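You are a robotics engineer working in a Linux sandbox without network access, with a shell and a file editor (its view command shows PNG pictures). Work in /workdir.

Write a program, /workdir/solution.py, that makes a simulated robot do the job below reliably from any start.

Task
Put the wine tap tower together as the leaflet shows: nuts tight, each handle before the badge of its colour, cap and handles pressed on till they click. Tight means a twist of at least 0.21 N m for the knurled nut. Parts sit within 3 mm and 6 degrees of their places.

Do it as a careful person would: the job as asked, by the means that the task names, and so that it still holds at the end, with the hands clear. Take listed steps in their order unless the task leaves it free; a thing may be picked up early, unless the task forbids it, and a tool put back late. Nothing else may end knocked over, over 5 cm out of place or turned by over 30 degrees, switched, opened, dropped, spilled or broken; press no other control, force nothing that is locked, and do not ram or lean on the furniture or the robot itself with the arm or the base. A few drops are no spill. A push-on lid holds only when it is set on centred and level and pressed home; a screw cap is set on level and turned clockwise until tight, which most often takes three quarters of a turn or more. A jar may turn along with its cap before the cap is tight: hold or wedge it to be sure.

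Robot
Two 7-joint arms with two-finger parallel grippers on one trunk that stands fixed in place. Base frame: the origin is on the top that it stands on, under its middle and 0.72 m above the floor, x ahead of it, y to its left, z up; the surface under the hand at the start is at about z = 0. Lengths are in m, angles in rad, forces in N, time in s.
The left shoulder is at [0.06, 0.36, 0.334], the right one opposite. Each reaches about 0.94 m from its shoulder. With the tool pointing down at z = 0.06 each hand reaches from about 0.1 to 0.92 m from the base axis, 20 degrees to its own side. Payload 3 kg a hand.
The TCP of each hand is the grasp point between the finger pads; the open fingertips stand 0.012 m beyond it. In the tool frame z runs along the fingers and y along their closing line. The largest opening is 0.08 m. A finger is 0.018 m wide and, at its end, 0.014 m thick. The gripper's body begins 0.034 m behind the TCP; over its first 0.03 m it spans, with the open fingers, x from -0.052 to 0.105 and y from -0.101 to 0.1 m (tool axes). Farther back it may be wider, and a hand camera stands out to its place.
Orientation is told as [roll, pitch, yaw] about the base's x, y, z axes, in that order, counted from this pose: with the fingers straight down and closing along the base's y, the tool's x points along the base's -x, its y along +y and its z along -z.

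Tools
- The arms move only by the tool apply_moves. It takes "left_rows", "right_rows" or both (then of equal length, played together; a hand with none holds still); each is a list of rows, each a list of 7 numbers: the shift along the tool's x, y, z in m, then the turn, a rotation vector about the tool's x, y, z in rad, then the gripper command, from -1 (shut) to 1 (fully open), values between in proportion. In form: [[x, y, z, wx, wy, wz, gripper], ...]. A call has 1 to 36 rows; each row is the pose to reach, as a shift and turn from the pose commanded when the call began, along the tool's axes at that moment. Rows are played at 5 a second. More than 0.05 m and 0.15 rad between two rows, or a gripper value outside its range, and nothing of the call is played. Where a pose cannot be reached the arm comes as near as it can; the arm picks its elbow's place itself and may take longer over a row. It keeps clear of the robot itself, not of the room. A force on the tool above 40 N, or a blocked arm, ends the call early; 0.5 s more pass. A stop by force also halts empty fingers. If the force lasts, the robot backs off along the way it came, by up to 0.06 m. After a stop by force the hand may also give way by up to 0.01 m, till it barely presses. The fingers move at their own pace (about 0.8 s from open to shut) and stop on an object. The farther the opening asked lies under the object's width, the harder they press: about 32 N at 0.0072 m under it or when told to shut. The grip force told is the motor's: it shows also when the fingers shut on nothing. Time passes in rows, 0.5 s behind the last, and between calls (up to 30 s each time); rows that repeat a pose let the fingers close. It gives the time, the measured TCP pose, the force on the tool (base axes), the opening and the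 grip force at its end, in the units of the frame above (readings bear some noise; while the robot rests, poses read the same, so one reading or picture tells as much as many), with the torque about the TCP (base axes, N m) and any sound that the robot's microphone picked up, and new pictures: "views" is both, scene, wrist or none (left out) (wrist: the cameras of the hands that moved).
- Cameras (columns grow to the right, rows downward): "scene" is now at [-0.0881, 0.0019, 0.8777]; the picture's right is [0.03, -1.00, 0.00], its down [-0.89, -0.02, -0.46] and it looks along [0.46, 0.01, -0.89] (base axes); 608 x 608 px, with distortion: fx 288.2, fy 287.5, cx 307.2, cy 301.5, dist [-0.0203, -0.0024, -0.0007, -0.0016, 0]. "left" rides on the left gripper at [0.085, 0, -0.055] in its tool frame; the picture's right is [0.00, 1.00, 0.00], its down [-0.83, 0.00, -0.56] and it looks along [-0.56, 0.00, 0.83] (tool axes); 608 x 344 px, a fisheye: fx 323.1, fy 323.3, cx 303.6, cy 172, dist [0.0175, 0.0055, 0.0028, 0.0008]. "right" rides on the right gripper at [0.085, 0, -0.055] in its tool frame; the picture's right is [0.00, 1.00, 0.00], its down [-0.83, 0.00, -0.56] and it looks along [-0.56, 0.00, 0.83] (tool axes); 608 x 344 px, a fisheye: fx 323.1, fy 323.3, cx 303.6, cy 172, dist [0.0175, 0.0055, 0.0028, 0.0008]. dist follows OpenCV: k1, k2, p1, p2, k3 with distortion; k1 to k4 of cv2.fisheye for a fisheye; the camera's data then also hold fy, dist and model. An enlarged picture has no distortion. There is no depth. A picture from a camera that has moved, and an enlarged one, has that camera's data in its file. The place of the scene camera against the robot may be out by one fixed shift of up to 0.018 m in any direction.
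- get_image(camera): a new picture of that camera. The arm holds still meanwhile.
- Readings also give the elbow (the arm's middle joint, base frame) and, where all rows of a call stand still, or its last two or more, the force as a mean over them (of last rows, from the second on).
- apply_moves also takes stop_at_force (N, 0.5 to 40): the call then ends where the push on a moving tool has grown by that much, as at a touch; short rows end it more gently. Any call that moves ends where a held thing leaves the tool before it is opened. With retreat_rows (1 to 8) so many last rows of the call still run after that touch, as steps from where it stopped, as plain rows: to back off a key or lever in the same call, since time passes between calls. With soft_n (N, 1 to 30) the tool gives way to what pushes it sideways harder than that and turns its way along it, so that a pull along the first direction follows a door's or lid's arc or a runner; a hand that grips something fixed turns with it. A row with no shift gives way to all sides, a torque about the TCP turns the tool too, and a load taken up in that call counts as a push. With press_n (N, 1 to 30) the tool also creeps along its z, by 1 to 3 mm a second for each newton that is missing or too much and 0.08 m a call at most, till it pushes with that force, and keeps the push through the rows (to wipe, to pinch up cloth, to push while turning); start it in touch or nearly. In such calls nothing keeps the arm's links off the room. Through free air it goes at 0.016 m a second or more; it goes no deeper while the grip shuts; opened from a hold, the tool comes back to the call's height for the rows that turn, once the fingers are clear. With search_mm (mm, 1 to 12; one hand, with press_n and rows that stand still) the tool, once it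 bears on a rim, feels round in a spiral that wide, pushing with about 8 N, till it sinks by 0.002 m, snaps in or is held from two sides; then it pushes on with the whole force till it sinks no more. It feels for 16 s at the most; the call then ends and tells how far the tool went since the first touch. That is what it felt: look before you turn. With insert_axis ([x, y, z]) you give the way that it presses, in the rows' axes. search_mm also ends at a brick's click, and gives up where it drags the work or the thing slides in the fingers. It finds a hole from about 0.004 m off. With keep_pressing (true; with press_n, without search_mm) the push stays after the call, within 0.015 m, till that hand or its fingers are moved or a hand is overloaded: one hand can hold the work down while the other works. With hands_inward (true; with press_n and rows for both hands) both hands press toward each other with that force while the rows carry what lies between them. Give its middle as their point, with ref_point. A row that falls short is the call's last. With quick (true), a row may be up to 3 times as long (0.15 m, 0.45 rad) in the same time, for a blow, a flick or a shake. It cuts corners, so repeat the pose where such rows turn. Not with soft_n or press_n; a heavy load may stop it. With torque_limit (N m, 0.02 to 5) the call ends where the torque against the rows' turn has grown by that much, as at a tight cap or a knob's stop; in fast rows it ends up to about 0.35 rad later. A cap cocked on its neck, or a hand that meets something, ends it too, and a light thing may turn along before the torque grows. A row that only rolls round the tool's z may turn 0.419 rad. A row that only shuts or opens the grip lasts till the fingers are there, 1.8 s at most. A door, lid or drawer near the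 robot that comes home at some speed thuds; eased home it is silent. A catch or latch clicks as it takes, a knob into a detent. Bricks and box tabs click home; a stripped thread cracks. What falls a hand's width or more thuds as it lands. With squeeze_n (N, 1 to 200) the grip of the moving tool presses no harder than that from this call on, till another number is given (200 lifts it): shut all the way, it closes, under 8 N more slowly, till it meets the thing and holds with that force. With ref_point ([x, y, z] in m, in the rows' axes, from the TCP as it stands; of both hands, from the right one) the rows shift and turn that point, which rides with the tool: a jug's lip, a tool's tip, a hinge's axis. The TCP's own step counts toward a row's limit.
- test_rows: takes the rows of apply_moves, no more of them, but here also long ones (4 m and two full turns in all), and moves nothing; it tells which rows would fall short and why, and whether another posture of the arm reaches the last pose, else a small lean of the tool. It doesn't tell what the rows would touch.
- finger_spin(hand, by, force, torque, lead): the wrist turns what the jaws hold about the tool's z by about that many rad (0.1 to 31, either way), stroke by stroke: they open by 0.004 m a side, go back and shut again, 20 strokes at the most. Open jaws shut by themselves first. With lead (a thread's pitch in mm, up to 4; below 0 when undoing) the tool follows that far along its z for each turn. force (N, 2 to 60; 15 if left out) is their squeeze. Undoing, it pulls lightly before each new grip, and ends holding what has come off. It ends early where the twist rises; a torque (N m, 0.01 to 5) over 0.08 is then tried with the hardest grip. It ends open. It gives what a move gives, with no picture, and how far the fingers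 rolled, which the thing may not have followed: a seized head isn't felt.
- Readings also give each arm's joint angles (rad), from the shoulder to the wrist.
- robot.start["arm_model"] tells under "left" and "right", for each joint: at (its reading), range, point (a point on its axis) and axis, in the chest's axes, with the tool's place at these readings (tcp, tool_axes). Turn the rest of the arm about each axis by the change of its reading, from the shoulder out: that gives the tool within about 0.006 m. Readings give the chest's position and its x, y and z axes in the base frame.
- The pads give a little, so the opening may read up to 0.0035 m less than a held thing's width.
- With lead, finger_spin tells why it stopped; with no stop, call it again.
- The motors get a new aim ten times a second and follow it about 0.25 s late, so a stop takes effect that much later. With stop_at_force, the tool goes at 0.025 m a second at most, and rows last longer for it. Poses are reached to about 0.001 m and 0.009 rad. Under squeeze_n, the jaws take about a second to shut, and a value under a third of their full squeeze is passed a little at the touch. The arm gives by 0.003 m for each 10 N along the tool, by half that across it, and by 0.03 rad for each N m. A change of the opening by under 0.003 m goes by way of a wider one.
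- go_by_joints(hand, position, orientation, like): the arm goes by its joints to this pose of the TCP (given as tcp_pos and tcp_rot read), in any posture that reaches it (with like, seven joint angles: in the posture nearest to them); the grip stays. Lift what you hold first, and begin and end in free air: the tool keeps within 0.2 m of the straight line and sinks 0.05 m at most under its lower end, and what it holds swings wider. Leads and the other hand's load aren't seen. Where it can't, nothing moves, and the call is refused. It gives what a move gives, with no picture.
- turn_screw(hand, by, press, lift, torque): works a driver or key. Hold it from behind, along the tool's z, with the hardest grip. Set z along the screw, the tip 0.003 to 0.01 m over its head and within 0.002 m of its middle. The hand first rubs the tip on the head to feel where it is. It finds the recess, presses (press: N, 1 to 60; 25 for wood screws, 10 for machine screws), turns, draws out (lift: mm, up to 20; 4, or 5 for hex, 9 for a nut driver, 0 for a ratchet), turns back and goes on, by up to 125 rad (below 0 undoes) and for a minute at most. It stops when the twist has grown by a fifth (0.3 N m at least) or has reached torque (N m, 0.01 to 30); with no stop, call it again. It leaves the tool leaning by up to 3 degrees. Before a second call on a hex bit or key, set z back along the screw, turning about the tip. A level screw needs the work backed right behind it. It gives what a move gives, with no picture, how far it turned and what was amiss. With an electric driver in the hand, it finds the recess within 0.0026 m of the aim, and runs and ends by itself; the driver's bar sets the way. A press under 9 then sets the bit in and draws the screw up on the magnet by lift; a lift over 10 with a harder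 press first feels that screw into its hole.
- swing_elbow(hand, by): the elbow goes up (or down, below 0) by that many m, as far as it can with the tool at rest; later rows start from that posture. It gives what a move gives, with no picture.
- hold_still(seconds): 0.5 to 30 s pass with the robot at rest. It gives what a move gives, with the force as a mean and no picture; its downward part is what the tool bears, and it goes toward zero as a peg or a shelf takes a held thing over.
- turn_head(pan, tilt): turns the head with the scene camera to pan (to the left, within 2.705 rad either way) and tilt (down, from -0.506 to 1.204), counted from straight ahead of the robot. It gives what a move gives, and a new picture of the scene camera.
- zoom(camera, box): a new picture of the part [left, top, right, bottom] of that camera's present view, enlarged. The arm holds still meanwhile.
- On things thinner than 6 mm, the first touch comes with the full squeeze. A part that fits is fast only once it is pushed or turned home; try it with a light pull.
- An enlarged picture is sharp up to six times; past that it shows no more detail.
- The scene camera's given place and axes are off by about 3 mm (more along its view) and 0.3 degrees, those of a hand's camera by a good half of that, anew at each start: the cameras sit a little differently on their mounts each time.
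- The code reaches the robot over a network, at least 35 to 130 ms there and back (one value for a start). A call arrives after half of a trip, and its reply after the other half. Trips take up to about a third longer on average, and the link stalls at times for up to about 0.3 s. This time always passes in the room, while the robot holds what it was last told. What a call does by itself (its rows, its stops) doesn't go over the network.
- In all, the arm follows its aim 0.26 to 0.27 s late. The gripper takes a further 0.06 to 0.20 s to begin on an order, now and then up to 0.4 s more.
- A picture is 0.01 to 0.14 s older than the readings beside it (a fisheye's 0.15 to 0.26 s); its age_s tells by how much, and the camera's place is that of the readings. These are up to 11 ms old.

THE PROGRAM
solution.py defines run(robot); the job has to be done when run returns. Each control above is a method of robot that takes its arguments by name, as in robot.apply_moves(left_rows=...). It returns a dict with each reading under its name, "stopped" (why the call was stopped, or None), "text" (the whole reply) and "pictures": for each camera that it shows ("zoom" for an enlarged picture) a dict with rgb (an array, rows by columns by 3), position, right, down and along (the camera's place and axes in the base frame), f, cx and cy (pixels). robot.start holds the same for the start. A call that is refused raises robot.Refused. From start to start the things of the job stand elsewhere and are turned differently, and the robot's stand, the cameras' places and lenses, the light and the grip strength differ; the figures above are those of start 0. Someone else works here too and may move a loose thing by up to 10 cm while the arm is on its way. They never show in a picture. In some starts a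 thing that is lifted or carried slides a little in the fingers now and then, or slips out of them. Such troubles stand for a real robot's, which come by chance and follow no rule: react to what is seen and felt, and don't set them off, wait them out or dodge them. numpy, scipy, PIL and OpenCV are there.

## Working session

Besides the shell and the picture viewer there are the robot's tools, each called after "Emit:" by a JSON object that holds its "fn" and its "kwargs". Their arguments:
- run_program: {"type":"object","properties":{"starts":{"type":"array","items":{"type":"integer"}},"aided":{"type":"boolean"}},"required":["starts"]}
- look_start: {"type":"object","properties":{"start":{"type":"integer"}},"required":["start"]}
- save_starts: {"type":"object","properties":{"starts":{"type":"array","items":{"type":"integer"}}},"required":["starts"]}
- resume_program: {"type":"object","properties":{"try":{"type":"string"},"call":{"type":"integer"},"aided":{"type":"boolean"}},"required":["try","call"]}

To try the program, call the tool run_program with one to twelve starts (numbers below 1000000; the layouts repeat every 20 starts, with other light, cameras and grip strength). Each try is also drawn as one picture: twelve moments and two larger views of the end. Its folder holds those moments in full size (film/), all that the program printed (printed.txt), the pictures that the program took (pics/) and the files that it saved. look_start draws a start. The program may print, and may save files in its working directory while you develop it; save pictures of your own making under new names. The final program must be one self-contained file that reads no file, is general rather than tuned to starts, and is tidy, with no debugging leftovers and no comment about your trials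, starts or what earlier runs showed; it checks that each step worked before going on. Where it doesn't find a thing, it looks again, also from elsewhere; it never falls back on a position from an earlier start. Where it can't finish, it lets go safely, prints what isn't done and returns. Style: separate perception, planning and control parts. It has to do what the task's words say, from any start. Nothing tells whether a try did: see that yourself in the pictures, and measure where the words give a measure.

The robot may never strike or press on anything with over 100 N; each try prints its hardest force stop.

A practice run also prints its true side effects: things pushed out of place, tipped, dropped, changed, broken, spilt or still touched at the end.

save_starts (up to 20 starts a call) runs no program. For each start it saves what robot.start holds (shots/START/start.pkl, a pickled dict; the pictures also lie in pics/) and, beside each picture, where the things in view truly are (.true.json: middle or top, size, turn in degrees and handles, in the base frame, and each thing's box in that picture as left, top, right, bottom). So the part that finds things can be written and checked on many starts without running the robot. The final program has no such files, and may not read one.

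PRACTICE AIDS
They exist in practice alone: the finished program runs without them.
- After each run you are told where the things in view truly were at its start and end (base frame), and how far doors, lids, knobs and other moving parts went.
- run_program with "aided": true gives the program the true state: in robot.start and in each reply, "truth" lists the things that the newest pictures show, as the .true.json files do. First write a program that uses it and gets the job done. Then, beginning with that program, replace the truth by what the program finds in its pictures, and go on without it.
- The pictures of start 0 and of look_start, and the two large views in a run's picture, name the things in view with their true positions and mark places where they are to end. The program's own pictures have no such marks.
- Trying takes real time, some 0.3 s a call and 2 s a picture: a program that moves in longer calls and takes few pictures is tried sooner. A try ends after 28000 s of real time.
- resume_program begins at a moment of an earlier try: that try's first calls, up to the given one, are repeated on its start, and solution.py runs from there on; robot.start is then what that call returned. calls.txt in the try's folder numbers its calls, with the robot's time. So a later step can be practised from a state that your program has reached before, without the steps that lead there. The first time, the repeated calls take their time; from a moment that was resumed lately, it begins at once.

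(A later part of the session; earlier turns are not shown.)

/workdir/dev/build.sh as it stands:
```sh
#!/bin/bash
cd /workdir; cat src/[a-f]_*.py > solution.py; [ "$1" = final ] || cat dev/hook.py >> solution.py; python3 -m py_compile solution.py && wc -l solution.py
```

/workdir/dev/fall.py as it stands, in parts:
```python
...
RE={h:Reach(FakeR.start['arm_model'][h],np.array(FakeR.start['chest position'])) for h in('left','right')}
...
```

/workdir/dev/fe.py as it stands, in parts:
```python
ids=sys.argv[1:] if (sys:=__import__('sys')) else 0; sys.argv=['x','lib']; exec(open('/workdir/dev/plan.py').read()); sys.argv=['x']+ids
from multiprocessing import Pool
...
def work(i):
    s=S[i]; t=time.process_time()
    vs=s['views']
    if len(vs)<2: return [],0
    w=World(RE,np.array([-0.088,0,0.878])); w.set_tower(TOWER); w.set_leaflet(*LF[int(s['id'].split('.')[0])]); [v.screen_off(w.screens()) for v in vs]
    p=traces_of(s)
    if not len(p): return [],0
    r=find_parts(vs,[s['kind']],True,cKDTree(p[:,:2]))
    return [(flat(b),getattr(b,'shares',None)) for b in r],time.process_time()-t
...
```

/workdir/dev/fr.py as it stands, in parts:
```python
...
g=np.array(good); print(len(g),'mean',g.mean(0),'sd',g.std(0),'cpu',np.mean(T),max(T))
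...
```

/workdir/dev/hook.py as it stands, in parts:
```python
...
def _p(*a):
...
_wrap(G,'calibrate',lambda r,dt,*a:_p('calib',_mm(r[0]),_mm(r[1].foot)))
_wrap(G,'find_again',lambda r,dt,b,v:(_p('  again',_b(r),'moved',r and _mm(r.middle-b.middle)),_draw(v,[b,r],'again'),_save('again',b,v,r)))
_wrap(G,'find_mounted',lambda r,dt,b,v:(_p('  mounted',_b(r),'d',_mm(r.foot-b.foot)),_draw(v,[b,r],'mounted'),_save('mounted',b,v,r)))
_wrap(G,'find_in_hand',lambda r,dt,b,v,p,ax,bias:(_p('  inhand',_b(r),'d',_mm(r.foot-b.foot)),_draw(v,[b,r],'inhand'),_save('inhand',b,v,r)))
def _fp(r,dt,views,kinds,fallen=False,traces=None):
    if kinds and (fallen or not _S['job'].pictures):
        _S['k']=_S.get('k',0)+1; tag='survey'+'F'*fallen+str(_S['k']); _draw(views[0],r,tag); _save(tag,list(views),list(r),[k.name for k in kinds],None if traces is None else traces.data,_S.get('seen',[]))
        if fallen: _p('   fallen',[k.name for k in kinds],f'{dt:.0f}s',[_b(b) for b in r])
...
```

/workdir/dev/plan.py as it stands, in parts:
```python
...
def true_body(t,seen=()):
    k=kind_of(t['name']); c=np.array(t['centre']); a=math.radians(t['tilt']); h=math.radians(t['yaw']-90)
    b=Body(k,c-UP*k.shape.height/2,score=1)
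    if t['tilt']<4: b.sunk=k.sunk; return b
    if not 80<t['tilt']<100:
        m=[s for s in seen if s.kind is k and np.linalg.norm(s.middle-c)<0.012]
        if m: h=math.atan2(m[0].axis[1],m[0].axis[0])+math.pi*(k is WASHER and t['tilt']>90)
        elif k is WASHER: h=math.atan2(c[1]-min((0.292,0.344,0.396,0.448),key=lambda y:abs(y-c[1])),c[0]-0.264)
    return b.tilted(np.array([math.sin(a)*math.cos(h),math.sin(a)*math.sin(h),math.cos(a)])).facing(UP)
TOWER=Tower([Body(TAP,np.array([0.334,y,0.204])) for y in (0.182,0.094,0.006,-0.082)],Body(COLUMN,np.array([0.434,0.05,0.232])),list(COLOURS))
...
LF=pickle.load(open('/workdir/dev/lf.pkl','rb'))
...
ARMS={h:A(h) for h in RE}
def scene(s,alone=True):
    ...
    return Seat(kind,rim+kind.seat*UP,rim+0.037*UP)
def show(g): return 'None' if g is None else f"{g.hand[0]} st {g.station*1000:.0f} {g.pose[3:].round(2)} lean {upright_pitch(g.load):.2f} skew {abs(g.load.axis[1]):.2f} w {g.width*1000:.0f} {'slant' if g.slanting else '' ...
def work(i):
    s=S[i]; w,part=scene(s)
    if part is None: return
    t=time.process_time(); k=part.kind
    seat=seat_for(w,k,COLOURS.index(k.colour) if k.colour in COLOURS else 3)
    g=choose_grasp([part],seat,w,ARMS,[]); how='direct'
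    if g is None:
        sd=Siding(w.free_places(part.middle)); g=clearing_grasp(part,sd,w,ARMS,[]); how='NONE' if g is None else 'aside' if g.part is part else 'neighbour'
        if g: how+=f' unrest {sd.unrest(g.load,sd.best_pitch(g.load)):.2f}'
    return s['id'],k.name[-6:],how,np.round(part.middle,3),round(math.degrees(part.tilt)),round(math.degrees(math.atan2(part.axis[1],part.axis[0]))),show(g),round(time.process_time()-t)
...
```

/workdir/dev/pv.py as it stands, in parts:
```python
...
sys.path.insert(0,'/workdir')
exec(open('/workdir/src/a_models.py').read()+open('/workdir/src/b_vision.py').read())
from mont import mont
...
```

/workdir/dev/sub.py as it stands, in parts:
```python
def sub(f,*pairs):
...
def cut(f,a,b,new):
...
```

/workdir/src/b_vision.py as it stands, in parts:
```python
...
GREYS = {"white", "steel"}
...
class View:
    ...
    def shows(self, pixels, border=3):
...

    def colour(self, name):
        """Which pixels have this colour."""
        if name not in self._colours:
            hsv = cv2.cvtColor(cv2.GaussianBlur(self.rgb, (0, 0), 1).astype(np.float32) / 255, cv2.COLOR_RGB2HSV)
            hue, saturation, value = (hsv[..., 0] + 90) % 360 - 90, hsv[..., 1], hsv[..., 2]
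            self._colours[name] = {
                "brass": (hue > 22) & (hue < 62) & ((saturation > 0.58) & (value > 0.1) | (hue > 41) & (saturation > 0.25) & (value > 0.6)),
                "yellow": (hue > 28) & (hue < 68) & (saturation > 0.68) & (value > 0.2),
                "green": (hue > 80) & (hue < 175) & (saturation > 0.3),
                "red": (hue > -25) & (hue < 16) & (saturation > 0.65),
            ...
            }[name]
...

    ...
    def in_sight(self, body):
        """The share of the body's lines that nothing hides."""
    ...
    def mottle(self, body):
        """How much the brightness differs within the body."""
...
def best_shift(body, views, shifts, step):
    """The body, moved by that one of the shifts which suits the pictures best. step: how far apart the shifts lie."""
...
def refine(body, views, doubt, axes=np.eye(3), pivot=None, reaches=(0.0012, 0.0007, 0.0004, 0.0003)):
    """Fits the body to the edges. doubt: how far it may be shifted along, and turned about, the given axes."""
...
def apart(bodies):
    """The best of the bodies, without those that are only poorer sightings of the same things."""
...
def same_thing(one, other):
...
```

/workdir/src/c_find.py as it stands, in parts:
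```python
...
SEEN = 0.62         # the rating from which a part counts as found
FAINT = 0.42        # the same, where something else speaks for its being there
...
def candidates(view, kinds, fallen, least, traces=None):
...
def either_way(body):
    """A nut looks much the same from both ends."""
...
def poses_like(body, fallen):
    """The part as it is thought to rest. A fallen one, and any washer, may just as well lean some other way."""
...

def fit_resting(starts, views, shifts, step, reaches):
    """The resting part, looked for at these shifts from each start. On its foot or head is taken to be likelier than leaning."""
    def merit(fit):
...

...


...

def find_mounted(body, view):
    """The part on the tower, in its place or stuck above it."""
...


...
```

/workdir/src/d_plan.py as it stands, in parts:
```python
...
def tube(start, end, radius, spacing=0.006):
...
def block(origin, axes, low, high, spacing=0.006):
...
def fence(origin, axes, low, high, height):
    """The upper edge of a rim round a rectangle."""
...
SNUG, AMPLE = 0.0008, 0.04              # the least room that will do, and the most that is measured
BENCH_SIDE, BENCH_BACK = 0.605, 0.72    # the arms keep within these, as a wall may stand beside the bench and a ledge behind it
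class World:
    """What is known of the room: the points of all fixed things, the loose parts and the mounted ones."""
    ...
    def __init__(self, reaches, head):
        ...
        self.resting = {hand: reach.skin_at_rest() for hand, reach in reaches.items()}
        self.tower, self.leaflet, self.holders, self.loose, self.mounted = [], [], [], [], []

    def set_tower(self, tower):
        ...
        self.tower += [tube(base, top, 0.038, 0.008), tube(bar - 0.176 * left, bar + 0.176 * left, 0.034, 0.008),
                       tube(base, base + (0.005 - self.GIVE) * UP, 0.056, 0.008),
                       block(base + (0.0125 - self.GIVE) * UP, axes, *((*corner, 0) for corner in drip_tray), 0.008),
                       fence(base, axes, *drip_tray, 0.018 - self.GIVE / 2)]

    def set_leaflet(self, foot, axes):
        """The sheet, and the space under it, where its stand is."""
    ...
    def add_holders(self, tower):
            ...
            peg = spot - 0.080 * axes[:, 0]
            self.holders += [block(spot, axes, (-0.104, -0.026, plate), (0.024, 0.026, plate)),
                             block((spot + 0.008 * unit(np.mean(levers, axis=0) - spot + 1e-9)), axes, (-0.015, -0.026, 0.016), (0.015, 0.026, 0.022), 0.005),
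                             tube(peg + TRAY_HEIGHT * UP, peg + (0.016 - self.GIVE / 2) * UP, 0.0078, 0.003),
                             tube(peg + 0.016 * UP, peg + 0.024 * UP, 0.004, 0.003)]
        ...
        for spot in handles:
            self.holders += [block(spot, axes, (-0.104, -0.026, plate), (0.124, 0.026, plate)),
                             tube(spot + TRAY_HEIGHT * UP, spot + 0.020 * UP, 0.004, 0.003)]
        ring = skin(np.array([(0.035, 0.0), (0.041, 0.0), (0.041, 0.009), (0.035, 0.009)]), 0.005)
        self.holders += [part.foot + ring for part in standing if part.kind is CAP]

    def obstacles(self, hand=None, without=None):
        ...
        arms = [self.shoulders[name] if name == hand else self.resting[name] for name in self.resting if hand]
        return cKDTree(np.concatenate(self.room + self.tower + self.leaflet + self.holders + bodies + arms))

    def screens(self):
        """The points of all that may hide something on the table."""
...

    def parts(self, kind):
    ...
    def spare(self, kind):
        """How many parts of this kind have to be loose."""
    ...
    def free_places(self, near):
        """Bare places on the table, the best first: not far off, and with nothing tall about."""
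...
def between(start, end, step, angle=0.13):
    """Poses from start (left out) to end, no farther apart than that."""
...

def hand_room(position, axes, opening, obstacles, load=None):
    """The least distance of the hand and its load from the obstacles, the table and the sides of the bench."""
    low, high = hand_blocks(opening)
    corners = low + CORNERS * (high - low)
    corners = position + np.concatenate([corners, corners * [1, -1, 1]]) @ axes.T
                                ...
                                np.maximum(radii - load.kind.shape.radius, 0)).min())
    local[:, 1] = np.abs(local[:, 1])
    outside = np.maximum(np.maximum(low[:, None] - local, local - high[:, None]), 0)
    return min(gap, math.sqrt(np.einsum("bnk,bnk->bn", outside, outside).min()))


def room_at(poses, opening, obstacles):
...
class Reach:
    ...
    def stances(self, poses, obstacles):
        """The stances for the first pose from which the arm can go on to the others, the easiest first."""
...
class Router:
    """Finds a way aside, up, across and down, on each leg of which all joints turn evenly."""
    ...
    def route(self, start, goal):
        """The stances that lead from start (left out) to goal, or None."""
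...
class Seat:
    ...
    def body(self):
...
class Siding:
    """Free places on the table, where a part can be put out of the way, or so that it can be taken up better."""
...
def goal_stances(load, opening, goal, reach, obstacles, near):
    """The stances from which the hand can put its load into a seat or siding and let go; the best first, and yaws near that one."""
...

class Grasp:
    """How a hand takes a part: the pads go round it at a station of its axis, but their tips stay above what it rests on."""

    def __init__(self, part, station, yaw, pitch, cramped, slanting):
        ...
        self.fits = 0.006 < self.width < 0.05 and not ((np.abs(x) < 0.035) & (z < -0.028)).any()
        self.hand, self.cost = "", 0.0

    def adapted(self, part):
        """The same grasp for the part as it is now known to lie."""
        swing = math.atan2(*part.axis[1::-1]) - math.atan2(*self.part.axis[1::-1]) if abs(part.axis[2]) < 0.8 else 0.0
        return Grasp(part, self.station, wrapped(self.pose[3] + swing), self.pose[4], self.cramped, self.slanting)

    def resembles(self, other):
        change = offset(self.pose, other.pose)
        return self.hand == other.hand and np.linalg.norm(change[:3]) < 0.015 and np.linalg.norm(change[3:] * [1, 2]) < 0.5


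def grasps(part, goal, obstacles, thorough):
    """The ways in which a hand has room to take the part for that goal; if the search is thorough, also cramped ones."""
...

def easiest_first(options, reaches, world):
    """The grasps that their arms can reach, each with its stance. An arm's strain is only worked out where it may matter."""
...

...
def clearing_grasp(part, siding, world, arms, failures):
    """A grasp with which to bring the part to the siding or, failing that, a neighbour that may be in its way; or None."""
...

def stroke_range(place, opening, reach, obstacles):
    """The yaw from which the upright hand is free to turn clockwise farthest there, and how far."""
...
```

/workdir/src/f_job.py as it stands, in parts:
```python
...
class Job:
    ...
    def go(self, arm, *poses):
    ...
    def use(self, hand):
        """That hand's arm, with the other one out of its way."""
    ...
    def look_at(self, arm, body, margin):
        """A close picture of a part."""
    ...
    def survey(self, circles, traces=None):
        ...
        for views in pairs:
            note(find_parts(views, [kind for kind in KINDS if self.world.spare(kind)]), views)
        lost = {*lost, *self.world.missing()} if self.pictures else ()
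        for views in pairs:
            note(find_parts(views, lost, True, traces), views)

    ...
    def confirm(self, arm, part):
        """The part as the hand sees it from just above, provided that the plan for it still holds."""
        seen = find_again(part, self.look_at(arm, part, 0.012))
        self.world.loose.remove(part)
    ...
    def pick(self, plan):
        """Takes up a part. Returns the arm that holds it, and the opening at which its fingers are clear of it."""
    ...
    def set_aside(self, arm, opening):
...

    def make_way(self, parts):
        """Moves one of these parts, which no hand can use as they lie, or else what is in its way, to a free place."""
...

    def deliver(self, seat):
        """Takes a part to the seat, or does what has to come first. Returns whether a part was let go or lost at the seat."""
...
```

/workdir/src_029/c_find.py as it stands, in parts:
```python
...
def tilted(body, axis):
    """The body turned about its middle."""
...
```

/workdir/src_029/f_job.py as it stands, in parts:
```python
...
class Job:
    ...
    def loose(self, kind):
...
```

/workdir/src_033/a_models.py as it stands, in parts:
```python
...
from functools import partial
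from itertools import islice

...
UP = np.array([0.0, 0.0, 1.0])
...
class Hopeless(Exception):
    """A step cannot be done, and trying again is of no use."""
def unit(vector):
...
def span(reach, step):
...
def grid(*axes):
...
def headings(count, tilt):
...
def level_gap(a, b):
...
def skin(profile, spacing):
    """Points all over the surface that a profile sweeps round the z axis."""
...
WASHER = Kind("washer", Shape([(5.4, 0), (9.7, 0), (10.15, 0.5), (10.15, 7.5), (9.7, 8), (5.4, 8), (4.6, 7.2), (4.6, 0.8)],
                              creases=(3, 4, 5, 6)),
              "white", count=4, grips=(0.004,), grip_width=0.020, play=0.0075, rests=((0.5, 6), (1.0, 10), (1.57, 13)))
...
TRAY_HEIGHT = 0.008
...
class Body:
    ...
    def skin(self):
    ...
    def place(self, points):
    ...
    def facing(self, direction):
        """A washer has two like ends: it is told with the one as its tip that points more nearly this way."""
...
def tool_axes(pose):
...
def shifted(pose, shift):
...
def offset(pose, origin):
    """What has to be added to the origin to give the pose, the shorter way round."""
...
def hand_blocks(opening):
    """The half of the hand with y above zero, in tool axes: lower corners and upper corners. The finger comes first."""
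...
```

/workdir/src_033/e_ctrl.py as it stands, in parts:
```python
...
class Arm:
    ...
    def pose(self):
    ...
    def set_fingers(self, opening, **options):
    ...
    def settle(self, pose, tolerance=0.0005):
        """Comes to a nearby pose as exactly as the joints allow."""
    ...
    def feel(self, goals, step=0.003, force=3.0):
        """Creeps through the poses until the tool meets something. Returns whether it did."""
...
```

View /tmp/m.png

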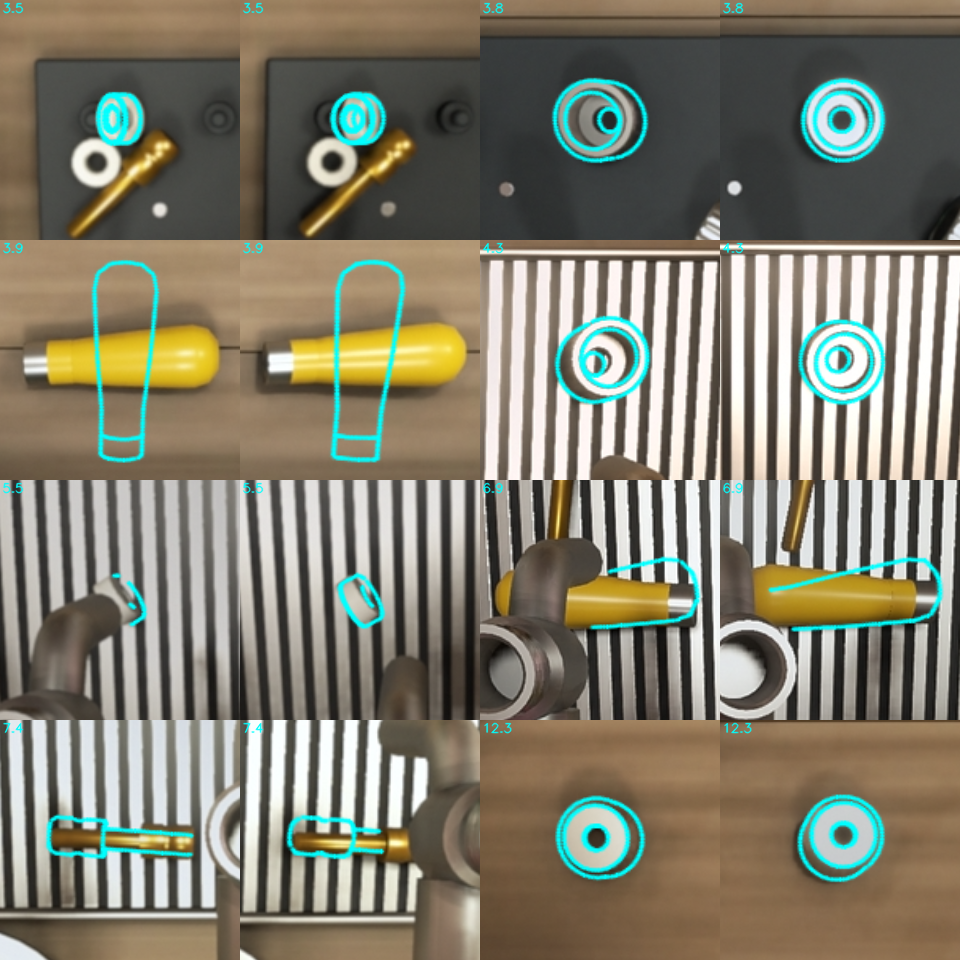

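```bash
cd /workdir; export OMP_NUM_THREADS=1 OPENBLAS_NUM_THREADS=1; python3 - <<'E'
exec(open('dev/sub.py').read())
sub('src/b_vision.py',
('''    def colour(self, name):''','''    def muted(self):
        """The same picture, in which an edge between two colours counts for much more than one between light and dark."""
        view = copy(self)
        view.tone, view._edges = self.tone - 0.8 * self.tone.mean(axis=-1, keepdims=True), {}
        return view

    def colour(self, name):'''))
cut('src/c_find.py','def fit_resting(','def find_mounted(','''def sinking(body, floor):
    """How deep the body would be in what it rests on. floor: tells the height of that at a place."""
    return max(0.0, (0.0 if body.kind.long else floor(body.middle)) - body.lowest - 0.002)


def fit_resting(starts, views, floor, shifts, step, reaches):
    """The resting part, looked for at these shifts from each start. On its foot or head is taken to be likelier than leaning."""
    def merit(fit):
        return fit.score + (0.015 if fit.kind is WASHER else 0.04) * (abs(fit.axis[2]) > 0.995) - 40 * sinking(fit, floor)

    starts = [best_shift(start, views, shifts, step) for start in starts]
    fits = [refine(start, views, [0.003] * 3 + [np.interp(abs(start.axis[2]), [0.6, 0.9, 0.99, 1], [0.15, 0.05, 0.05, 0.01])] * 3, reaches=reaches)
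            for start in sorted(starts, key=merit)[-4:]]
    fit = max(fits, key=merit).facing(UP)
    fit.score -= 40 * sinking(fit, floor)
    return fit.tilted(UP * np.sign(fit.axis[2])) if abs(fit.axis[2]) > 0.993 else fit


def locate(body, views, floor, fallen):
    """Height and attitude of a part that the first of the pictures shows."""
    sight = views[0].eye - body.middle
    shifts = grid(span(0.002, 0.001), span(0.002, 0.001), [0])[:, None] + np.arange(-0.012, 0.024, 0.0015)[:, None] * sight / sight[2]
    starts = [pose for end in (either_way(body) if fallen else [body]) for pose in poses_like(end, fallen)]
    fit = fit_resting(starts, views, floor, shifts.reshape(-1, 3), 0.001, (0.002, 0.001, 0.0005))
    return fit.tilted(UP.copy()) if fit.kind is WASHER and fit.tilt < 0.4 else fit


def credible(body, views):
    """The body, rated also by its colour, by how much of it is in sight and, as a washer is plain, by that."""
    shares = [view.coloured(body) for view in views]
    mottled = body.kind is WASHER and min(view.mottle(body) for view in views) > 0.7
    sight = min(1.0, 0.4 + 0.6 * sum(view.in_sight(body) for view in views))
    return replace(body, score=(sight * body.score + 0.1 * np.mean(shares) - 0.35 * mottled) * (max(shares) > 0.4))


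def find_parts(views, kinds, floor, fallen=False, traces=None):
    """The loose parts that two pictures from different places show. On traces, fainter sightings count as well."""
    found = []
    for coloured in (False, True):
        pair = [view.muted() for view in views] if coloured and fallen else views
        for first, second in (pair, pair[::-1]):
            wanted = [kind for kind in kinds if (kind.colour not in GREYS) == coloured]
            for guess in candidates(first, wanted, fallen, 0.45 if traces is None else 0.35, traces):
                if not any(body.score > 0.85 and same_thing(guess, body) and guess.score < body.score - 0.1 for body in found):
                    found.append(credible(locate(guess, [first, second], floor, fallen), views))
    return apart([body for body in found if body.score > 0.08 + (SEEN if traces is None else FAINT)])


def find_again(body, view, floor):
    """The part in a close picture, if it is still within a few millimetres of where it was; else None."""
    sight, fallen = unit(view.eye - body.middle), body.tilt > 0.1
    view = view.muted() if fallen and body.kind.colour not in GREYS else view
    coarse, fine = (grid(span(reach, step), span(reach, step), [0]) for reach, step in ((0.008, 0.0007), (0.002, 0.0005)))
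    for depth in (0.002, 0.012):
        moved = [best_shift(end.moved(nearer * sight), [view], coarse, 0.0007) for end in either_way(body) for nearer in span(depth, 0.002)]
        moved.sort(key=lambda start: 40 * sinking(start, floor) - start.score)
        fit = max((fit_resting(poses_like(start, fallen), [view], floor, fine, 0.0005, (0.0008, 0.0005, 0.0003, 0.0003)) for start in moved[:3]),
                  key=lambda fit: fit.score)
        if fit.score > 0.8:
            break
    least = 0.7 if view.coloured(fit) < 0.3 else FAINT if fallen else 0.55
    return fit.facing(body.axis) if fit.score > least else None


''')
sub('src/d_plan.py',
("self.tower, self.leaflet, self.holders, self.loose, self.mounted = [], [], [], [], []","self.tower, self.leaflet, self.holders, self.loose, self.mounted = [], [], [], [], []\n        self.flats = []     # the drip tray's grid, then the plates of the holders"),
('''                       tube(base, base + (0.005 - self.GIVE) * UP, 0.056, 0.008),
                       block(base + (0.0125 - self.GIVE) * UP, axes, *((*corner, 0) for corner in drip_tray), 0.008),
                       fence(base, axes, *drip_tray, 0.018 - self.GIVE / 2)]
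''','''                       tube(base, base + (0.005 - self.GIVE) * UP, 0.056, 0.008), fence(base, axes, *drip_tray, 0.018 - self.GIVE / 2)]
        self.flats = [block(base + (0.0125 - self.GIVE) * UP, axes, *((*corner, 0) for corner in drip_tray), 0.008)]
'''),
('''            self.holders += [block(spot, axes, (-0.104, -0.026, plate), (0.024, 0.026, plate)),
                             block((spot + 0.008 * unit(np.mean(levers, axis=0) - spot + 1e-9)), axes, (-0.015, -0.026, 0.016), (0.015, 0.026, 0.022), 0.005),
''','''            inward = spot + 0.008 * unit(np.mean(levers, axis=0) - spot + 1e-9)
            self.flats.append(block(spot, axes, (-0.104, -0.026, plate), (0.024, 0.026, plate)))
            self.holders += [block(inward, axes, (-0.015, -0.026, 0.016), (0.015, 0.026, 0.022), 0.005),
'''),
('''            self.holders += [block(spot, axes, (-0.104, -0.026, plate), (0.124, 0.026, plate)),
                             tube(spot + TRAY_HEIGHT * UP, spot + 0.020 * UP, 0.004, 0.003)]
''','''            self.flats.append(block(spot, axes, (-0.104, -0.026, plate), (0.124, 0.026, plate)))
            self.holders.append(tube(spot + TRAY_HEIGHT * UP, spot + 0.020 * UP, 0.004, 0.003))
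'''),
("self.room + self.tower + self.leaflet + self.holders + bodies + arms","self.room + self.tower + self.leaflet + self.flats + self.holders + bodies + arms"),
('''    def screens(self):''','''    def floor(self, place):
        """The height of the table at a place, or of the tray that is all round it there."""
        points = np.concatenate(self.flats)
        near = points[np.abs(points[:, :2] - place[:2]).max(axis=1) < 0.012]
        return near[0, 2] + self.GIVE if len(near) and np.ptp(near[:, :2], axis=0).min() > 0.014 else 0.0

    def screens(self):'''))
sub('src/f_job.py',
("if self.world.spare(kind)]), views)","if self.world.spare(kind)], self.world.floor), views)"),
("find_parts(views, lost, True, traces)","find_parts(views, lost, self.world.floor, True, traces)"),
("find_again(part, self.look_at(arm, part, 0.012))","find_again(part, self.look_at(arm, part, 0.012), self.world.floor)"))
sub('dev/hook.py',("lambda r,dt,b,v:(_p('  again'","lambda r,dt,b,v,fl:(_p('  again'"),("def _fp(r,dt,views,kinds,fallen","def _fp(r,dt,views,kinds,floor,fallen"))
sub('dev/fe.py',("w=World(RE,np.array([-0.088,0,0.878])); w.set_tower(TOWER); w.set_leaflet(*LF[int(s['id'].split('.')[0])]);","w=scene(s)[0];"),("[s['kind']],True","[s['kind']],w.floor,True"))
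E
time python3 dev/fe.py; python3 dev/fr.py > /tmp/fr_new.txt; grep -v cap /tmp/fr_new.txt | sed 's/np.float64//g' | cut -c1-150; grep cap /tmp/fr_new.txt
```

```text
weak 0.2 washer 180 [-0.6, 1.7, 0.9] 0 0.62 None
weak 1.3 nut 90 [-0.6, -0.0, 4.0] -2 0.67 None
weak 2.8 washer 90 [1.1, 0.8, -0.2] -9 0.6 None
weak 3.1 lever 90 [-0.5, -0.3, -1.7] 7 0.7 None
MISS 3.2 washer [0.382, 0.044, 0.009] 173 []
weak 3.3 nut 90 [-0.3, 0.4, -1.9] 0 0.7 None
weak 3.5 washer 55 [-0.6, -1.0, -0.1] 13 0.71 None
weak 3.6 nut 90 [0.1, 2.2, -5.3] -1 0.59 None
weak 3.8 nut 180 [-0.5, 0.1, -3.0] -180 0.87 None
MISS 3.9 yellow handle [0.614, -0.03, 0.011] 87 []
MISS 4.3 nut [0.259, -0.057, 0.023] 180 [('nut', [-23.2, -1.3, 16.8], 90, (0.57))]
weak 5.1 lever 90 [0.4, -0.5, -0.2] -2 0.71 None
MISS 5.5 washer [0.301, 0.158, 0.022] 90 [('washer', [2.2, -6.8, 0.8], 87, (0.54))]
weak 6.4 lever 95 [-0.7, -0.5, -1.7] 0 0.71 None
weak 6.9 yellow handle 86 [0.2, 0.1, -5.7] 12 0.68 None
weak 7.1 lever 90 [-0.1, 0.3, -3.1] 5 0.66 None
weak 7.4 lever 90 [0.8, 1.5, -0.9] 2 0.51 None
weak 7.9 yellow handle 86 [-1.0, 0.0, -0.0] 1 0.71 None
weak 9.4 lever 70 [0.2, 0.0, 0.2] 3 0.71 None
weak 10.3 nut 90 [1.6, 0.9, 1.5] 9 0.61 None
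weak 10.7 green handle 86 [-0.8, 0.6, 0.3] 2 0.71 None
MISS 11.5 washer [0.542, 0.255, 0.007] 180 []
weak 11.7 green handle 87 [0.8, -1.7, -1.1] 3 0.71 None
81 mean [-0.0001  0.0001 -0.0002 -1.5067  0.8303] sd [ 0.0007  0.0009  0.0015 20.1632  0.1308] cpu 7.957004706444444 19.68456880299999
3 false
   (0.58, '9.4', 'lever', 0, [0.34, 0.43, 0.06], None)
   (0.57, '4.3', 'nut', 90, [0.24, -0.06, 0.04], None)
   (0.54, '5.5', 'washer', 87, [0.3, 0.15, 0.02], None)
  cap 0.0 [404.8, -257.8, 38.6] 23 0.99 None
  cap 1.0 [402.7, -283.9, 40.2] 0 1.01 None
  cap 4.0 [424.0, -302.6, 35.8] 16 0.92 None
  cap 5.0 [413.0, -282.2, 39.9] 0 1.07 None
  cap 6.0 [413.8, -280.2, 39.7] 0 1.07 None
  cap 7.0 [411.9, -279.7, 39.3] 0 1.02 None
  cap 9.0 [357.7, -272.7, 36.9] 20 0.9 None
  cap 11.0 [422.7, -312.9, 34.8] 13 0.91 None
  cap 11.0 [403.6, -253.6, 26.4] 136 0.59 None
  cap 12.0 [401.0, -251.6, 35.1] 11 1.03 None
real	7m17.973s
user	14m16.118s
sys	0m5.309s
```

```bash
cd /workdir; export OMP_NUM_THREADS=1 OPENBLAS_NUM_THREADS=1; python3 - <<'E'
exec(open('dev/sub.py').read())
sub('src/c_find.py',
('''    starts = [best_shift(start, views, shifts, step) for start in starts]
''','''    def above_floor(start):
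        return shifts[shifts[:, 2] >= min(shifts[:, 2].max(), sinking(start.moved(-UP), floor) - 1.001)]

    starts = [best_shift(start, views, above_floor(start), step) for start in starts]
'''))
sub('src/c_find.py',
('''    """How deep the body would be in what it rests on. floor: tells the height of that at a place."""
    return max(0.0, (0.0 if body.kind.long else floor(body.middle)) - body.lowest - 0.002)
''','''    """How much too deep the body would be in what it rests on. floor: tells the height of that at a place."""
    return (0.0 if body.kind.long else floor(body.middle)) - body.lowest - 0.002
'''),
("(abs(fit.axis[2]) > 0.995) - 40 * sinking(fit, floor)","(abs(fit.axis[2]) > 0.995) - 40 * max(0.0, sinking(fit, floor))"),
("    fit.score -= 40 * sinking(fit, floor)","    fit.score -= 40 * max(0.0, sinking(fit, floor))"),
("sinking(start.moved(-UP), floor) - 1.001)]","sinking(start, floor) - 0.001)]"),
("40 * sinking(start, floor) - start.score","40 * max(0.0, sinking(start, floor)) - start.score"))

sub('src/d_plan.py',
('''    low, high = hand_blocks(opening)
    corners = low''','''    low, high = hand_blocks(opening)
    corners = low'''),
('''    local[:, 1] = np.abs(local[:, 1])
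    outside = np.maximum(np.maximum(low[:, None] - local, local - high[:, None]), 0)
    return min(gap, math.sqrt(np.einsum("bnk,bnk->bn", outside, outside).min()))
''','''    return min(gap, hand_gaps(local, low, high).min())
'''),
('''def hand_room(''','''def hand_gaps(points, low, high):
    """How far points, in the tool's axes, are from the hand that has these blocks."""
    points = np.stack([points[:, 0], np.abs(points[:, 1]), points[:, 2]], axis=1)
    outside = np.maximum(np.maximum(low[:, None] - points, points - high[:, None]), 0)
    return np.sqrt(np.einsum("bnk,bnk->bn", outside, outside).min(axis=0))


def hand_room('''),
('''class Grasp:
    """How''','''class Move:
    """What a hand is to do with a part. It comes to the pose from the one above it, with its fingers at the opening."""
    hand, cost = "", 0.0
    part = pose = above = opening = None

    @property
    def way(self):
        return [self.above, self.pose]

    def resembles(self, other):
        change = offset(self.pose, other.pose)
        return self.hand == other.hand and np.linalg.norm(change[:3]) < 0.015 and np.linalg.norm(change[3:] * [1, 2]) < 0.5


class Grasp(Move):
    """How'''),
('''        self.hand, self.cost = "", 0.0

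    def adapted''','''
    def adapted'''),
('''self.cramped, self.slanting)

    def resembles(self, other):
        change = offset(self.pose, other.pose)
        return self.hand == other.hand and np.linalg.norm(change[:3]) < 0.015 and np.linalg.norm(change[3:] * [1, 2]) < 0.5
''','''self.cramped, self.slanting)
'''))
cut('src/d_plan.py','def easiest_first(','def stroke_range(','''class Push(Move):
    """How one fingertip shoves a part out of a place where no hand can take it."""

    BACK = np.arange(0.008, 0.07, 0.002)        # how far behind the part's middle the fingertip may come down

    def __init__(self, part, points, shift, yaw, pitch, side):
        """points: some of the part's skin. side: how far the fingertip is from the tool's point, along the closing line."""
        self.part, self.opening = part, max(0.0, 2 * abs(side) - 0.014)
        axes, heading = tool_axes([0, 0, 0, yaw, pitch]), unit(shift)
        low, high = points[:, 2].min(), points[:, 2].max()
        tip = np.array([*points[:, :2].mean(axis=0), min(low + 0.012, (low + high) / 2)])
        touch = np.array([*(tip - axes @ [-0.009 * np.sign(pitch), side, 0.012]), yaw, pitch])
        passed = np.concatenate([points, points - 0.008 * UP]) + self.BACK[:, None, None] * heading
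        gaps = hand_gaps((passed.reshape(-1, 3) - touch[:3]) @ axes, *(blocks[:4] for blocks in hand_blocks(self.opening)))
        back = self.BACK[np.flatnonzero([True, *(gaps.reshape(len(self.BACK), -1).min(axis=1)[1:] < 0.003)])[-1]] + 0.002
        self.pose = shifted(touch, -back * heading)
        self.above = shifted(self.pose, (high + 0.008 - tip[2]) * UP)
        self.end = shifted(self.pose, shift + 0.004 * heading)
        self.fits = back < self.BACK[-1]

    @property
    def way(self):
        return [self.above, self.pose, self.end]


def ways_out(part, obstacles):
    """Shifts that nothing blocks and that bring the part more into the open, each with its gain; the best few."""
    points, outline = obstacles.data, part.skin[::3] * [1, 1, 0]
    level, tall = (cKDTree(points[(points[:, 2] > part.lowest + low) & (points[:, 2] < part.lowest + high)] * [1, 1, 0])
                   for low, high in ((0.001, 0.035), (0.035, 0.25)))

    def openness(shift):
        place = part.middle * [1, 1, 0] + shift
        return (min(tall.query(place)[0], 0.14) + 2 * min(level.query(outline + shift)[0].min(), 0.02)
                - 2 * max(0.0, abs(place[1]) + 0.12 - BENCH_SIDE) - 0.15 * np.linalg.norm(shift))

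    found, least = [], min(0.002, level.query(outline)[0].min() - 0.001)
    for heading in headings(16, math.pi / 2):
        shifts = takewhile(lambda shift: level.query(outline + shift)[0].min() > least, np.arange(0.005, 0.125, 0.005)[:, None] * heading)
        found.append(max(((openness(shift) - openness(0 * UP), shift) for shift in shifts), key=lambda way: way[0], default=(0.0, None)))
    return sorted((way for way in found if way[0] > 0.012), key=lambda way: -way[0])[:4]


def pushes(part, obstacles):
    """The ways in which a hand has room to push the part into the open."""
    near = cKDTree(obstacles.data[obstacles.query_ball_point(part.middle, 0.34)])
    points = part.skin[::math.ceil(len(part.skin) / 70)]
    for gain, shift in ways_out(part, obstacles):
        for yaw, pitch, side in grid(span(3.0, 0.2), np.arange(-0.7, 1.15, 0.2), (-0.047, -0.02, 0.0, 0.02, 0.047)):
            push = Push(part, points, shift, yaw, pitch, side)
            if push.fits and room_at([push.pose], push.opening, near) > SNUG:
                room = room_at([push.above, push.pose, *between(push.pose, push.end, 0.015)], push.opening, near)
                aslant = abs(math.sin(2 * (math.atan2(shift[1], shift[0]) - yaw)))
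                push.cost = 0.3 * abs(pitch) + 0.15 * abs(yaw) + 0.6 * aslant + 5 * abs(side) - 15 * gain + 250 * max(0.0, 0.005 - room)
                if room > SNUG:
                    yield push


def easiest_first(moves, world, arms, failures):
    """The moves for each hand that can reach them, with its stance. An arm's strain is only worked out where it may matter."""
    obstacles = {hand: world.obstacles(hand) for hand in arms}
    queue = []
    for move, (hand, arm) in product(moves, arms.items()):
        option = copy(move)
        option.hand = hand
        option.cost += (2 * level_gap(move.part.middle, arm.reach.shoulder) + 4 * max(0.0, 0.85 - move.part.score)
                        + 2 * sum(map(option.resembles, failures)))
        heapq.heappush(queue, (option.cost, len(queue), option, None))
    rejected = []
    while queue and len(rejected) < 30:
        cost, index, option, stance = heapq.heappop(queue)
        arm = arms[option.hand]
        if stance is None:
            for stance in arm.reach.stances(option.way, obstacles[option.hand])[:1]:
                heapq.heappush(queue, (cost + stance.strain, index, option, stance))
        elif sum(map(option.resembles, rejected)) < 3:
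            if Router(arm.reach, option.opening, obstacles[option.hand]).route(arm.stance, stance):
                yield option, stance
            rejected.append(option)


def choose_grasp(parts, goal, world, arms, failures, thorough=False):
    """The best grasp with which to bring one of the parts to the goal, or None. failures: moves that did not work."""
    options = [grasp for part in parts for grasp in grasps(part, goal, world.obstacles(without=part), thorough)]
    for grasp, stance in easiest_first(options, world, arms, failures):
        reach, others = arms[grasp.hand].reach, world.obstacles(grasp.hand, without=grasp.part)
        router = Router(reach, grasp.width, others, grasp.load)
        if any(router.route(stance, end) for end in goal_stances(grasp.load, grasp.opening, goal, reach, others, grasp.pose[3])[:2]):
            return grasp
    return None


def choose_push(part, world, arms, failures):
    return next((push for push, _ in easiest_first(pushes(part, world.obstacles(without=part)), world, arms, failures)), None)


def clearing_move(part, world, arms, failures):
    """A grasp or push that gets the part out of where it lies or, failing that, a neighbour out of its way; or None."""
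    siding = Siding(world.free_places(part.middle))
    neighbours = [other for other in world.loose if other is not part and level_gap(other.middle, part.middle) < 0.13]
    neighbours.sort(key=lambda other: level_gap(other.middle, part.middle) - other.tip[2])
    choices = [partial(choose_grasp, [part], siding), partial(choose_push, part),
               *(partial(choose_grasp, [other], siding) for other in neighbours), partial(choose_grasp, [part], siding, thorough=True)]
    return next(filter(None, (choice(world, arms, failures) for choice in choices)), None)


''')
sub('src/a_models.py',("from itertools import islice","from itertools import product, takewhile"))
cut('src/f_job.py','    def make_way(','    def deliver(','''    def shove(self, push):
        """Pushes a part with one fingertip, and takes the hand back the way it came."""
        arm = self.use(push.hand)
        self.failures.append(push)
        arm.set_fingers(push.opening)
        self.go(arm, *push.way)
        arm.settle(push.above)
        self.world.loose.remove(push.part)
        self.hints.append(push.part.middle)
        if not arm.feel([push.pose]):
            arm.feel([push.end], step=0.004, force=4)
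            self.hints.append(push.part.middle + arm.position - push.pose[:3])
        arm.feel([push.pose, push.above] if len(between(arm.pose, push.pose, 0.02)) > 1 else [push.above], step=0.005, force=8)

    def make_way(self, parts):
        """Moves one of these parts, which no hand can use as they lie, or else what is in its way, to a free place."""
        for part in parts:
            move = clearing_move(part, self.world, self.arms, self.failures)
            if isinstance(move, Push):
                print(f"  the {part.kind.name} is pushed into the open first")
                return self.shove(move)
            if move is not None:
                print(f"  the {move.part.kind.name} is moved to a free place first")
                self.set_aside(*self.pick(move))
                return self.failures.remove(move)
        if all(part.score > 0.85 for part in parts):
            raise Hopeless(f"no hand can get at the {parts[0].kind.name}")
        self.mirages += parts
        self.hints += [part.middle for part in parts]
        self.world.loose = [part for part in self.world.loose if part not in parts]

''')
s=open('dev/plan.py').read()
s=s.replace("g=clearing_grasp(part,sd,w,ARMS,[]); how='NONE' if g is None else","g=clearing_move(part,w,ARMS,[]); how='NONE' if g is None else 'push' if isinstance(g,Push) else").replace("if g: how+=","if isinstance(g,Grasp): how+=")
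s=s.replace("return 'None' if g is None else f","return 'None' if g is None else f'{g.hand[0]} {g.pose[3:].round(2)} op {g.opening:.3f} by {mm((g.end-g.pose)[:2])} c {g.cost:.1f}' if isinstance(g,Push) else f")
s=s.replace("    if not 80<t['tilt']<100:\n","    if True:\n")
open('dev/plan.py','w').write(s)
E
python3 dev/fe.py 4.3 3.8 3.6 1.3; python3 dev/fr.py 4.3 3.8 3.6 1.3;  time python3 dev/plan.py | cut -c1-170
```

```text
weak 1.3 nut 90 [-0.6, -0.0, 4.0] -2 0.67 None
weak 3.6 nut 90 [0.3, 1.0, -0.1] -2 0.62 None
weak 3.8 nut 180 [-0.4, 0.1, -2.8] -180 0.88 None
weak 4.3 nut 180 [-0.1, 1.1, -1.3] -180 0.69 None
4 mean [ -0.0002   0.0005  -0.     -91.0813   0.7137] sd [ 0.0004  0.0005  0.0025 88.9188  0.0974] cpu 9.924347899 11.331082777
1 false
   (0.58, '4.3', 'nut', 78, [0.23, -0.06, 0.04], None)
0.0 cap aside unrest 0.41 [ 0.405 -0.258  0.039] 23 108 r st 35 [-0.86  0.85] lean 1.23 skew 0.15 w 26  c 2.6 2
0.9 handle NONE [ 0.356 -0.028  0.053] 0 0 None 47
3.7 handle NONE [ 0.432 -0.018  0.011] 86 171 None 33
6.9 handle NONE [ 0.313 -0.019  0.024] 86 -93 None 39
7.9 handle NONE [ 0.407 -0.062  0.011] 86 -107 None 25
11.9 handle NONE [ 0.336 -0.147  0.011] 87 11 None 27
5.7 handle aside unrest 0.20 [ 0.384 -0.247  0.026] 100 33 r st 30 [1.1  0.05] lean -1.72 skew 0.49 w 34  c 2.5 3
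1.9 handle aside unrest 0.21 [ 0.369 -0.152  0.015] 95 49 r st 48 [ 1.51 -0.25] lean -1.93 skew 0.61 w 46  c 3.4 3
4.9 handle aside unrest 0.22 [ 0.344 -0.17   0.02 ] 97 100 r st 48 [ 1.75 -0.15] lean -1.84 skew 0.00 w 24 slant c 2.0 4
1.7 handle aside unrest 0.23 [ 0.423 -0.237  0.027] 103 178 r st 30 [-0.03 -0.05] lean 1.75 skew 0.00 w 21  c 2.4 3
9.9 handle aside unrest 0.23 [ 0.39  -0.136  0.015] 94 86 r st 30 [ 1.64 -0.35] lean -1.99 skew 0.13 w 24  c 2.1 3
12.9 handle aside unrest 0.23 [ 0.346 -0.123  0.026] 92 91 r st 30 [ 1.07 -0.35] lean -1.96 skew 0.50 w 38 slant c 2.9 4
0.7 handle aside unrest 0.25 [ 0.342 -0.183  0.019] 87 119 r st 65 [-1.06  0.55] lean 2.07 skew 0.00 w 25 slant c 1.7 4
3.9 handle aside unrest 0.25 [ 0.614 -0.03   0.011] 87 -179 r st 30 [0.02 0.15] lean 1.67 skew 0.00 w 21  c 2.1 3
6.7 handle push [ 0.389 -0.131  0.011] 87 44 r [-0.8  0.7] op 0.000 by [41.7, 41.7] c 1.4 13
5.4 lever NONE [0.463 0.623 0.007] 90 154 None 10
7.4 lever NONE [0.338 0.125 0.02 ] 90 -90 None 40
10.8 lever NONE [0.381 0.211 0.007] 90 -97 None 21
1.1 lever aside unrest 0.20 [0.263 0.36  0.015] 90 180 l st 48 [-0.13  0.65] lean 2.22 skew 0.13 w 10  c 1.9 4
2.1 lever aside unrest 0.20 [0.258 0.362 0.015] 90 -179 l st 48 [0.02 0.65] lean 2.22 skew 0.00 w 8  c 1.9 4
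3.1 lever aside unrest 0.20 [0.293 0.302 0.015] 90 -45 r st 38 [-0.79  0.05] lean -1.52 skew 0.00 w 8  c 2.3 5
7.1 lever aside unrest 0.20 [0.421 0.366 0.007] 90 -18 l st 11 [-0.31  0.05] lean -1.52 skew 0.00 w 15  c 1.6 3
11.4 lever aside unrest 0.20 [0.416 0.393 0.007] 90 52 l st 11 [0.39 0.05] lean -1.52 skew 0.50 w 24  c 2.6 3
0.4 lever aside unrest 0.21 [0.402 0.382 0.007] 95 -176 l st 11 [0.07 0.05] lean 1.71 skew 0.00 w 15  c 1.4 10
6.1 lever aside unrest 0.21 [0.415 0.393 0.007] 95 -125 l st 48 [0.31 0.05] lean 1.73 skew 0.61 w 23  c 2.6 3
6.4 lever aside unrest 0.21 [ 0.264 -0.033  0.019] 95 -10 r st 11 [-0.17 -0.15] lean -1.81 skew 0.00 w 15  c 1.5 7
10.1 lever aside unrest 0.21 [0.268 0.364 0.015] 95 -179 l st 48 [-0.25  0.65] lean 2.31 skew 0.26 w 10  c 2.6 4
9.4 lever aside unrest 0.26 [0.359 0.263 0.018] 70 168 r st 38 [2.15 0.45] lean -0.65 skew 0.66 w 39 slant c 4.1 4
4.1 lever neighbour unrest 0.00 [0.297 0.385 0.015] 90 12 l st 4 [-0.4  0.7] lean 0.70 skew 0.00 w 20  c 0.9 9
9.1 lever neighbour unrest 0.00 [0.368 0.237 0.017] 68 -66 l st 4 [0.4 0.5] lean 0.50 skew 0.00 w 20  c 1.2 21
12.4 lever neighbour unrest 0.00 [0.42  0.272 0.026] 39 20 l st 4 [0.2 0.3] lean 0.30 skew 0.00 w 20  c 1.1 19
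3.4 lever push [0.42  0.406 0.007] 95 79 l [-0.2 -0.3] op 0.000 by [-20.7, 49.9] c 2.0 15
4.4 lever push [0.381 0.388 0.007] 90 98 l [-0.4 -0.1] op 0.080 by [16.8, 40.7] c 1.5 16
12.1 lever push [0.266 0.375 0.015] 90 -175 l [0.  0.7] op 0.080 by [24.0, 0.0] c 0.8 15
3.6 nut aside unrest 0.47 [ 0.302 -0.192  0.024] 90 173 l st 3 [3.03 0.65] lean -0.92 skew 0.00 w 32 slant c 3.0 9
9.6 nut aside unrest 0.68 [ 0.231 -0.217  0.024] 90 20 r st 3 [0.22 0.45] lean -1.12 skew 0.13 w 35  c 2.7 10
1.3 nut aside unrest 1.17 [ 0.266 -0.153  0.016] 90 -88 l st 11 [-1.4  -0.05] lean -1.62 skew 0.13 w 34  c 4.9 7
10.6 nut aside unrest 1.86 [ 0.289 -0.156  0.016] 157 -92 l st 3 [ 0.1  -0.35] lean 2.74 skew 0.39 w 42 slant c 6.8 7
4.3 nut aside unrest 1.94 [ 0.259 -0.057  0.023] 180 0 l st 3 [-0.13 -0.35] lean 2.79 skew 0.00 w 32 slant c 5.0 17
6.6 nut aside unrest 1.94 [ 0.269 -0.406  0.011] 180 -180 r st 3 [-0.92  0.75] lean -2.39 skew 0.00 w 32  c 4.8 11
3.8 nut aside unrest 2.04 [ 0.255 -0.277  0.019] 180 0 l st 3 [-0.26 -0.25] lean 2.89 skew 0.00 w 32  c 5.5 9
3.3 nut neighbour unrest 0.00 [ 0.304 -0.225  0.023] 90 59 r st 65 [0.8 0.3] lean 0.30 skew 0.00 w 25  c 0.8 38
5.6 nut neighbour unrest 0.00 [ 0.298 -0.35   0.019] 0 0 r st 65 [-0.8  0.5] lean 0.50 skew 0.00 w 25  c 0.8 32
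9.3 nut neighbour unrest 0.00 [ 0.294 -0.349  0.024] 90 -126 r st 65 [-0.8  0.5] lean 0.50 skew 0.00 w 25  c 0.8 29
10.3 nut neighbour unrest 0.00 [ 0.303 -0.277  0.023] 90 -144 r st 65 [0.8 0.4] lean 0.40 skew 0.00 w 25  c 0.9 28
0.2 washer NONE [0.348 0.119 0.017] 0 0 None 36
1.2 washer NONE [0.359 0.251 0.004] 0 0 None 18
2.8 washer NONE [0.295 0.071 0.022] 90 62 None 36
3.2 washer NONE [0.382 0.044 0.009] 7 115 None 38
5.5 washer NONE [0.301 0.158 0.022] 90 -88 None 31
6.2 washer NONE [0.35  0.057 0.017] 0 0 None 45
10.2 washer NONE [0.331 0.243 0.004] 0 0 None 25
11.5 washer NONE [0.542 0.255 0.007] 0 172 None 15
2.2 washer aside unrest 0.37 [0.305 0.373 0.018] 90 140 l st 4 [ 2.71 -0.45] lean 1.12 skew 0.26 w 21  c 2.9 3
9.2 washer aside unrest 0.37 [0.195 0.382 0.01 ] 90 61 l st 4 [1.06 0.75] lean -0.82 skew 0.00 w 20  c 2.2 3
0.5 washer aside unrest 0.47 [0.43  0.273 0.01 ] 90 124 l st 4 [-0.98 -0.25] lean 1.32 skew 0.00 w 20  c 2.2 4
6.8 washer aside unrest 1.35 [0.276 0.333 0.018] 90 53 l st 4 [-0.39  0.55] lean -1.02 skew 0.97 w 13  c 5.0 3
Counter({('lever', 'aside'): 10, ('nut', 'direct'): 10, ('washer', 'NONE'): 8, ('handle', 'aside'): 8, ('cap', 'direct'): 8, ('washer', 'direct'): 8, ('handle', 'direct')
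real	8m19.677s
user	14m48.775s
sys	1m34.824s
```

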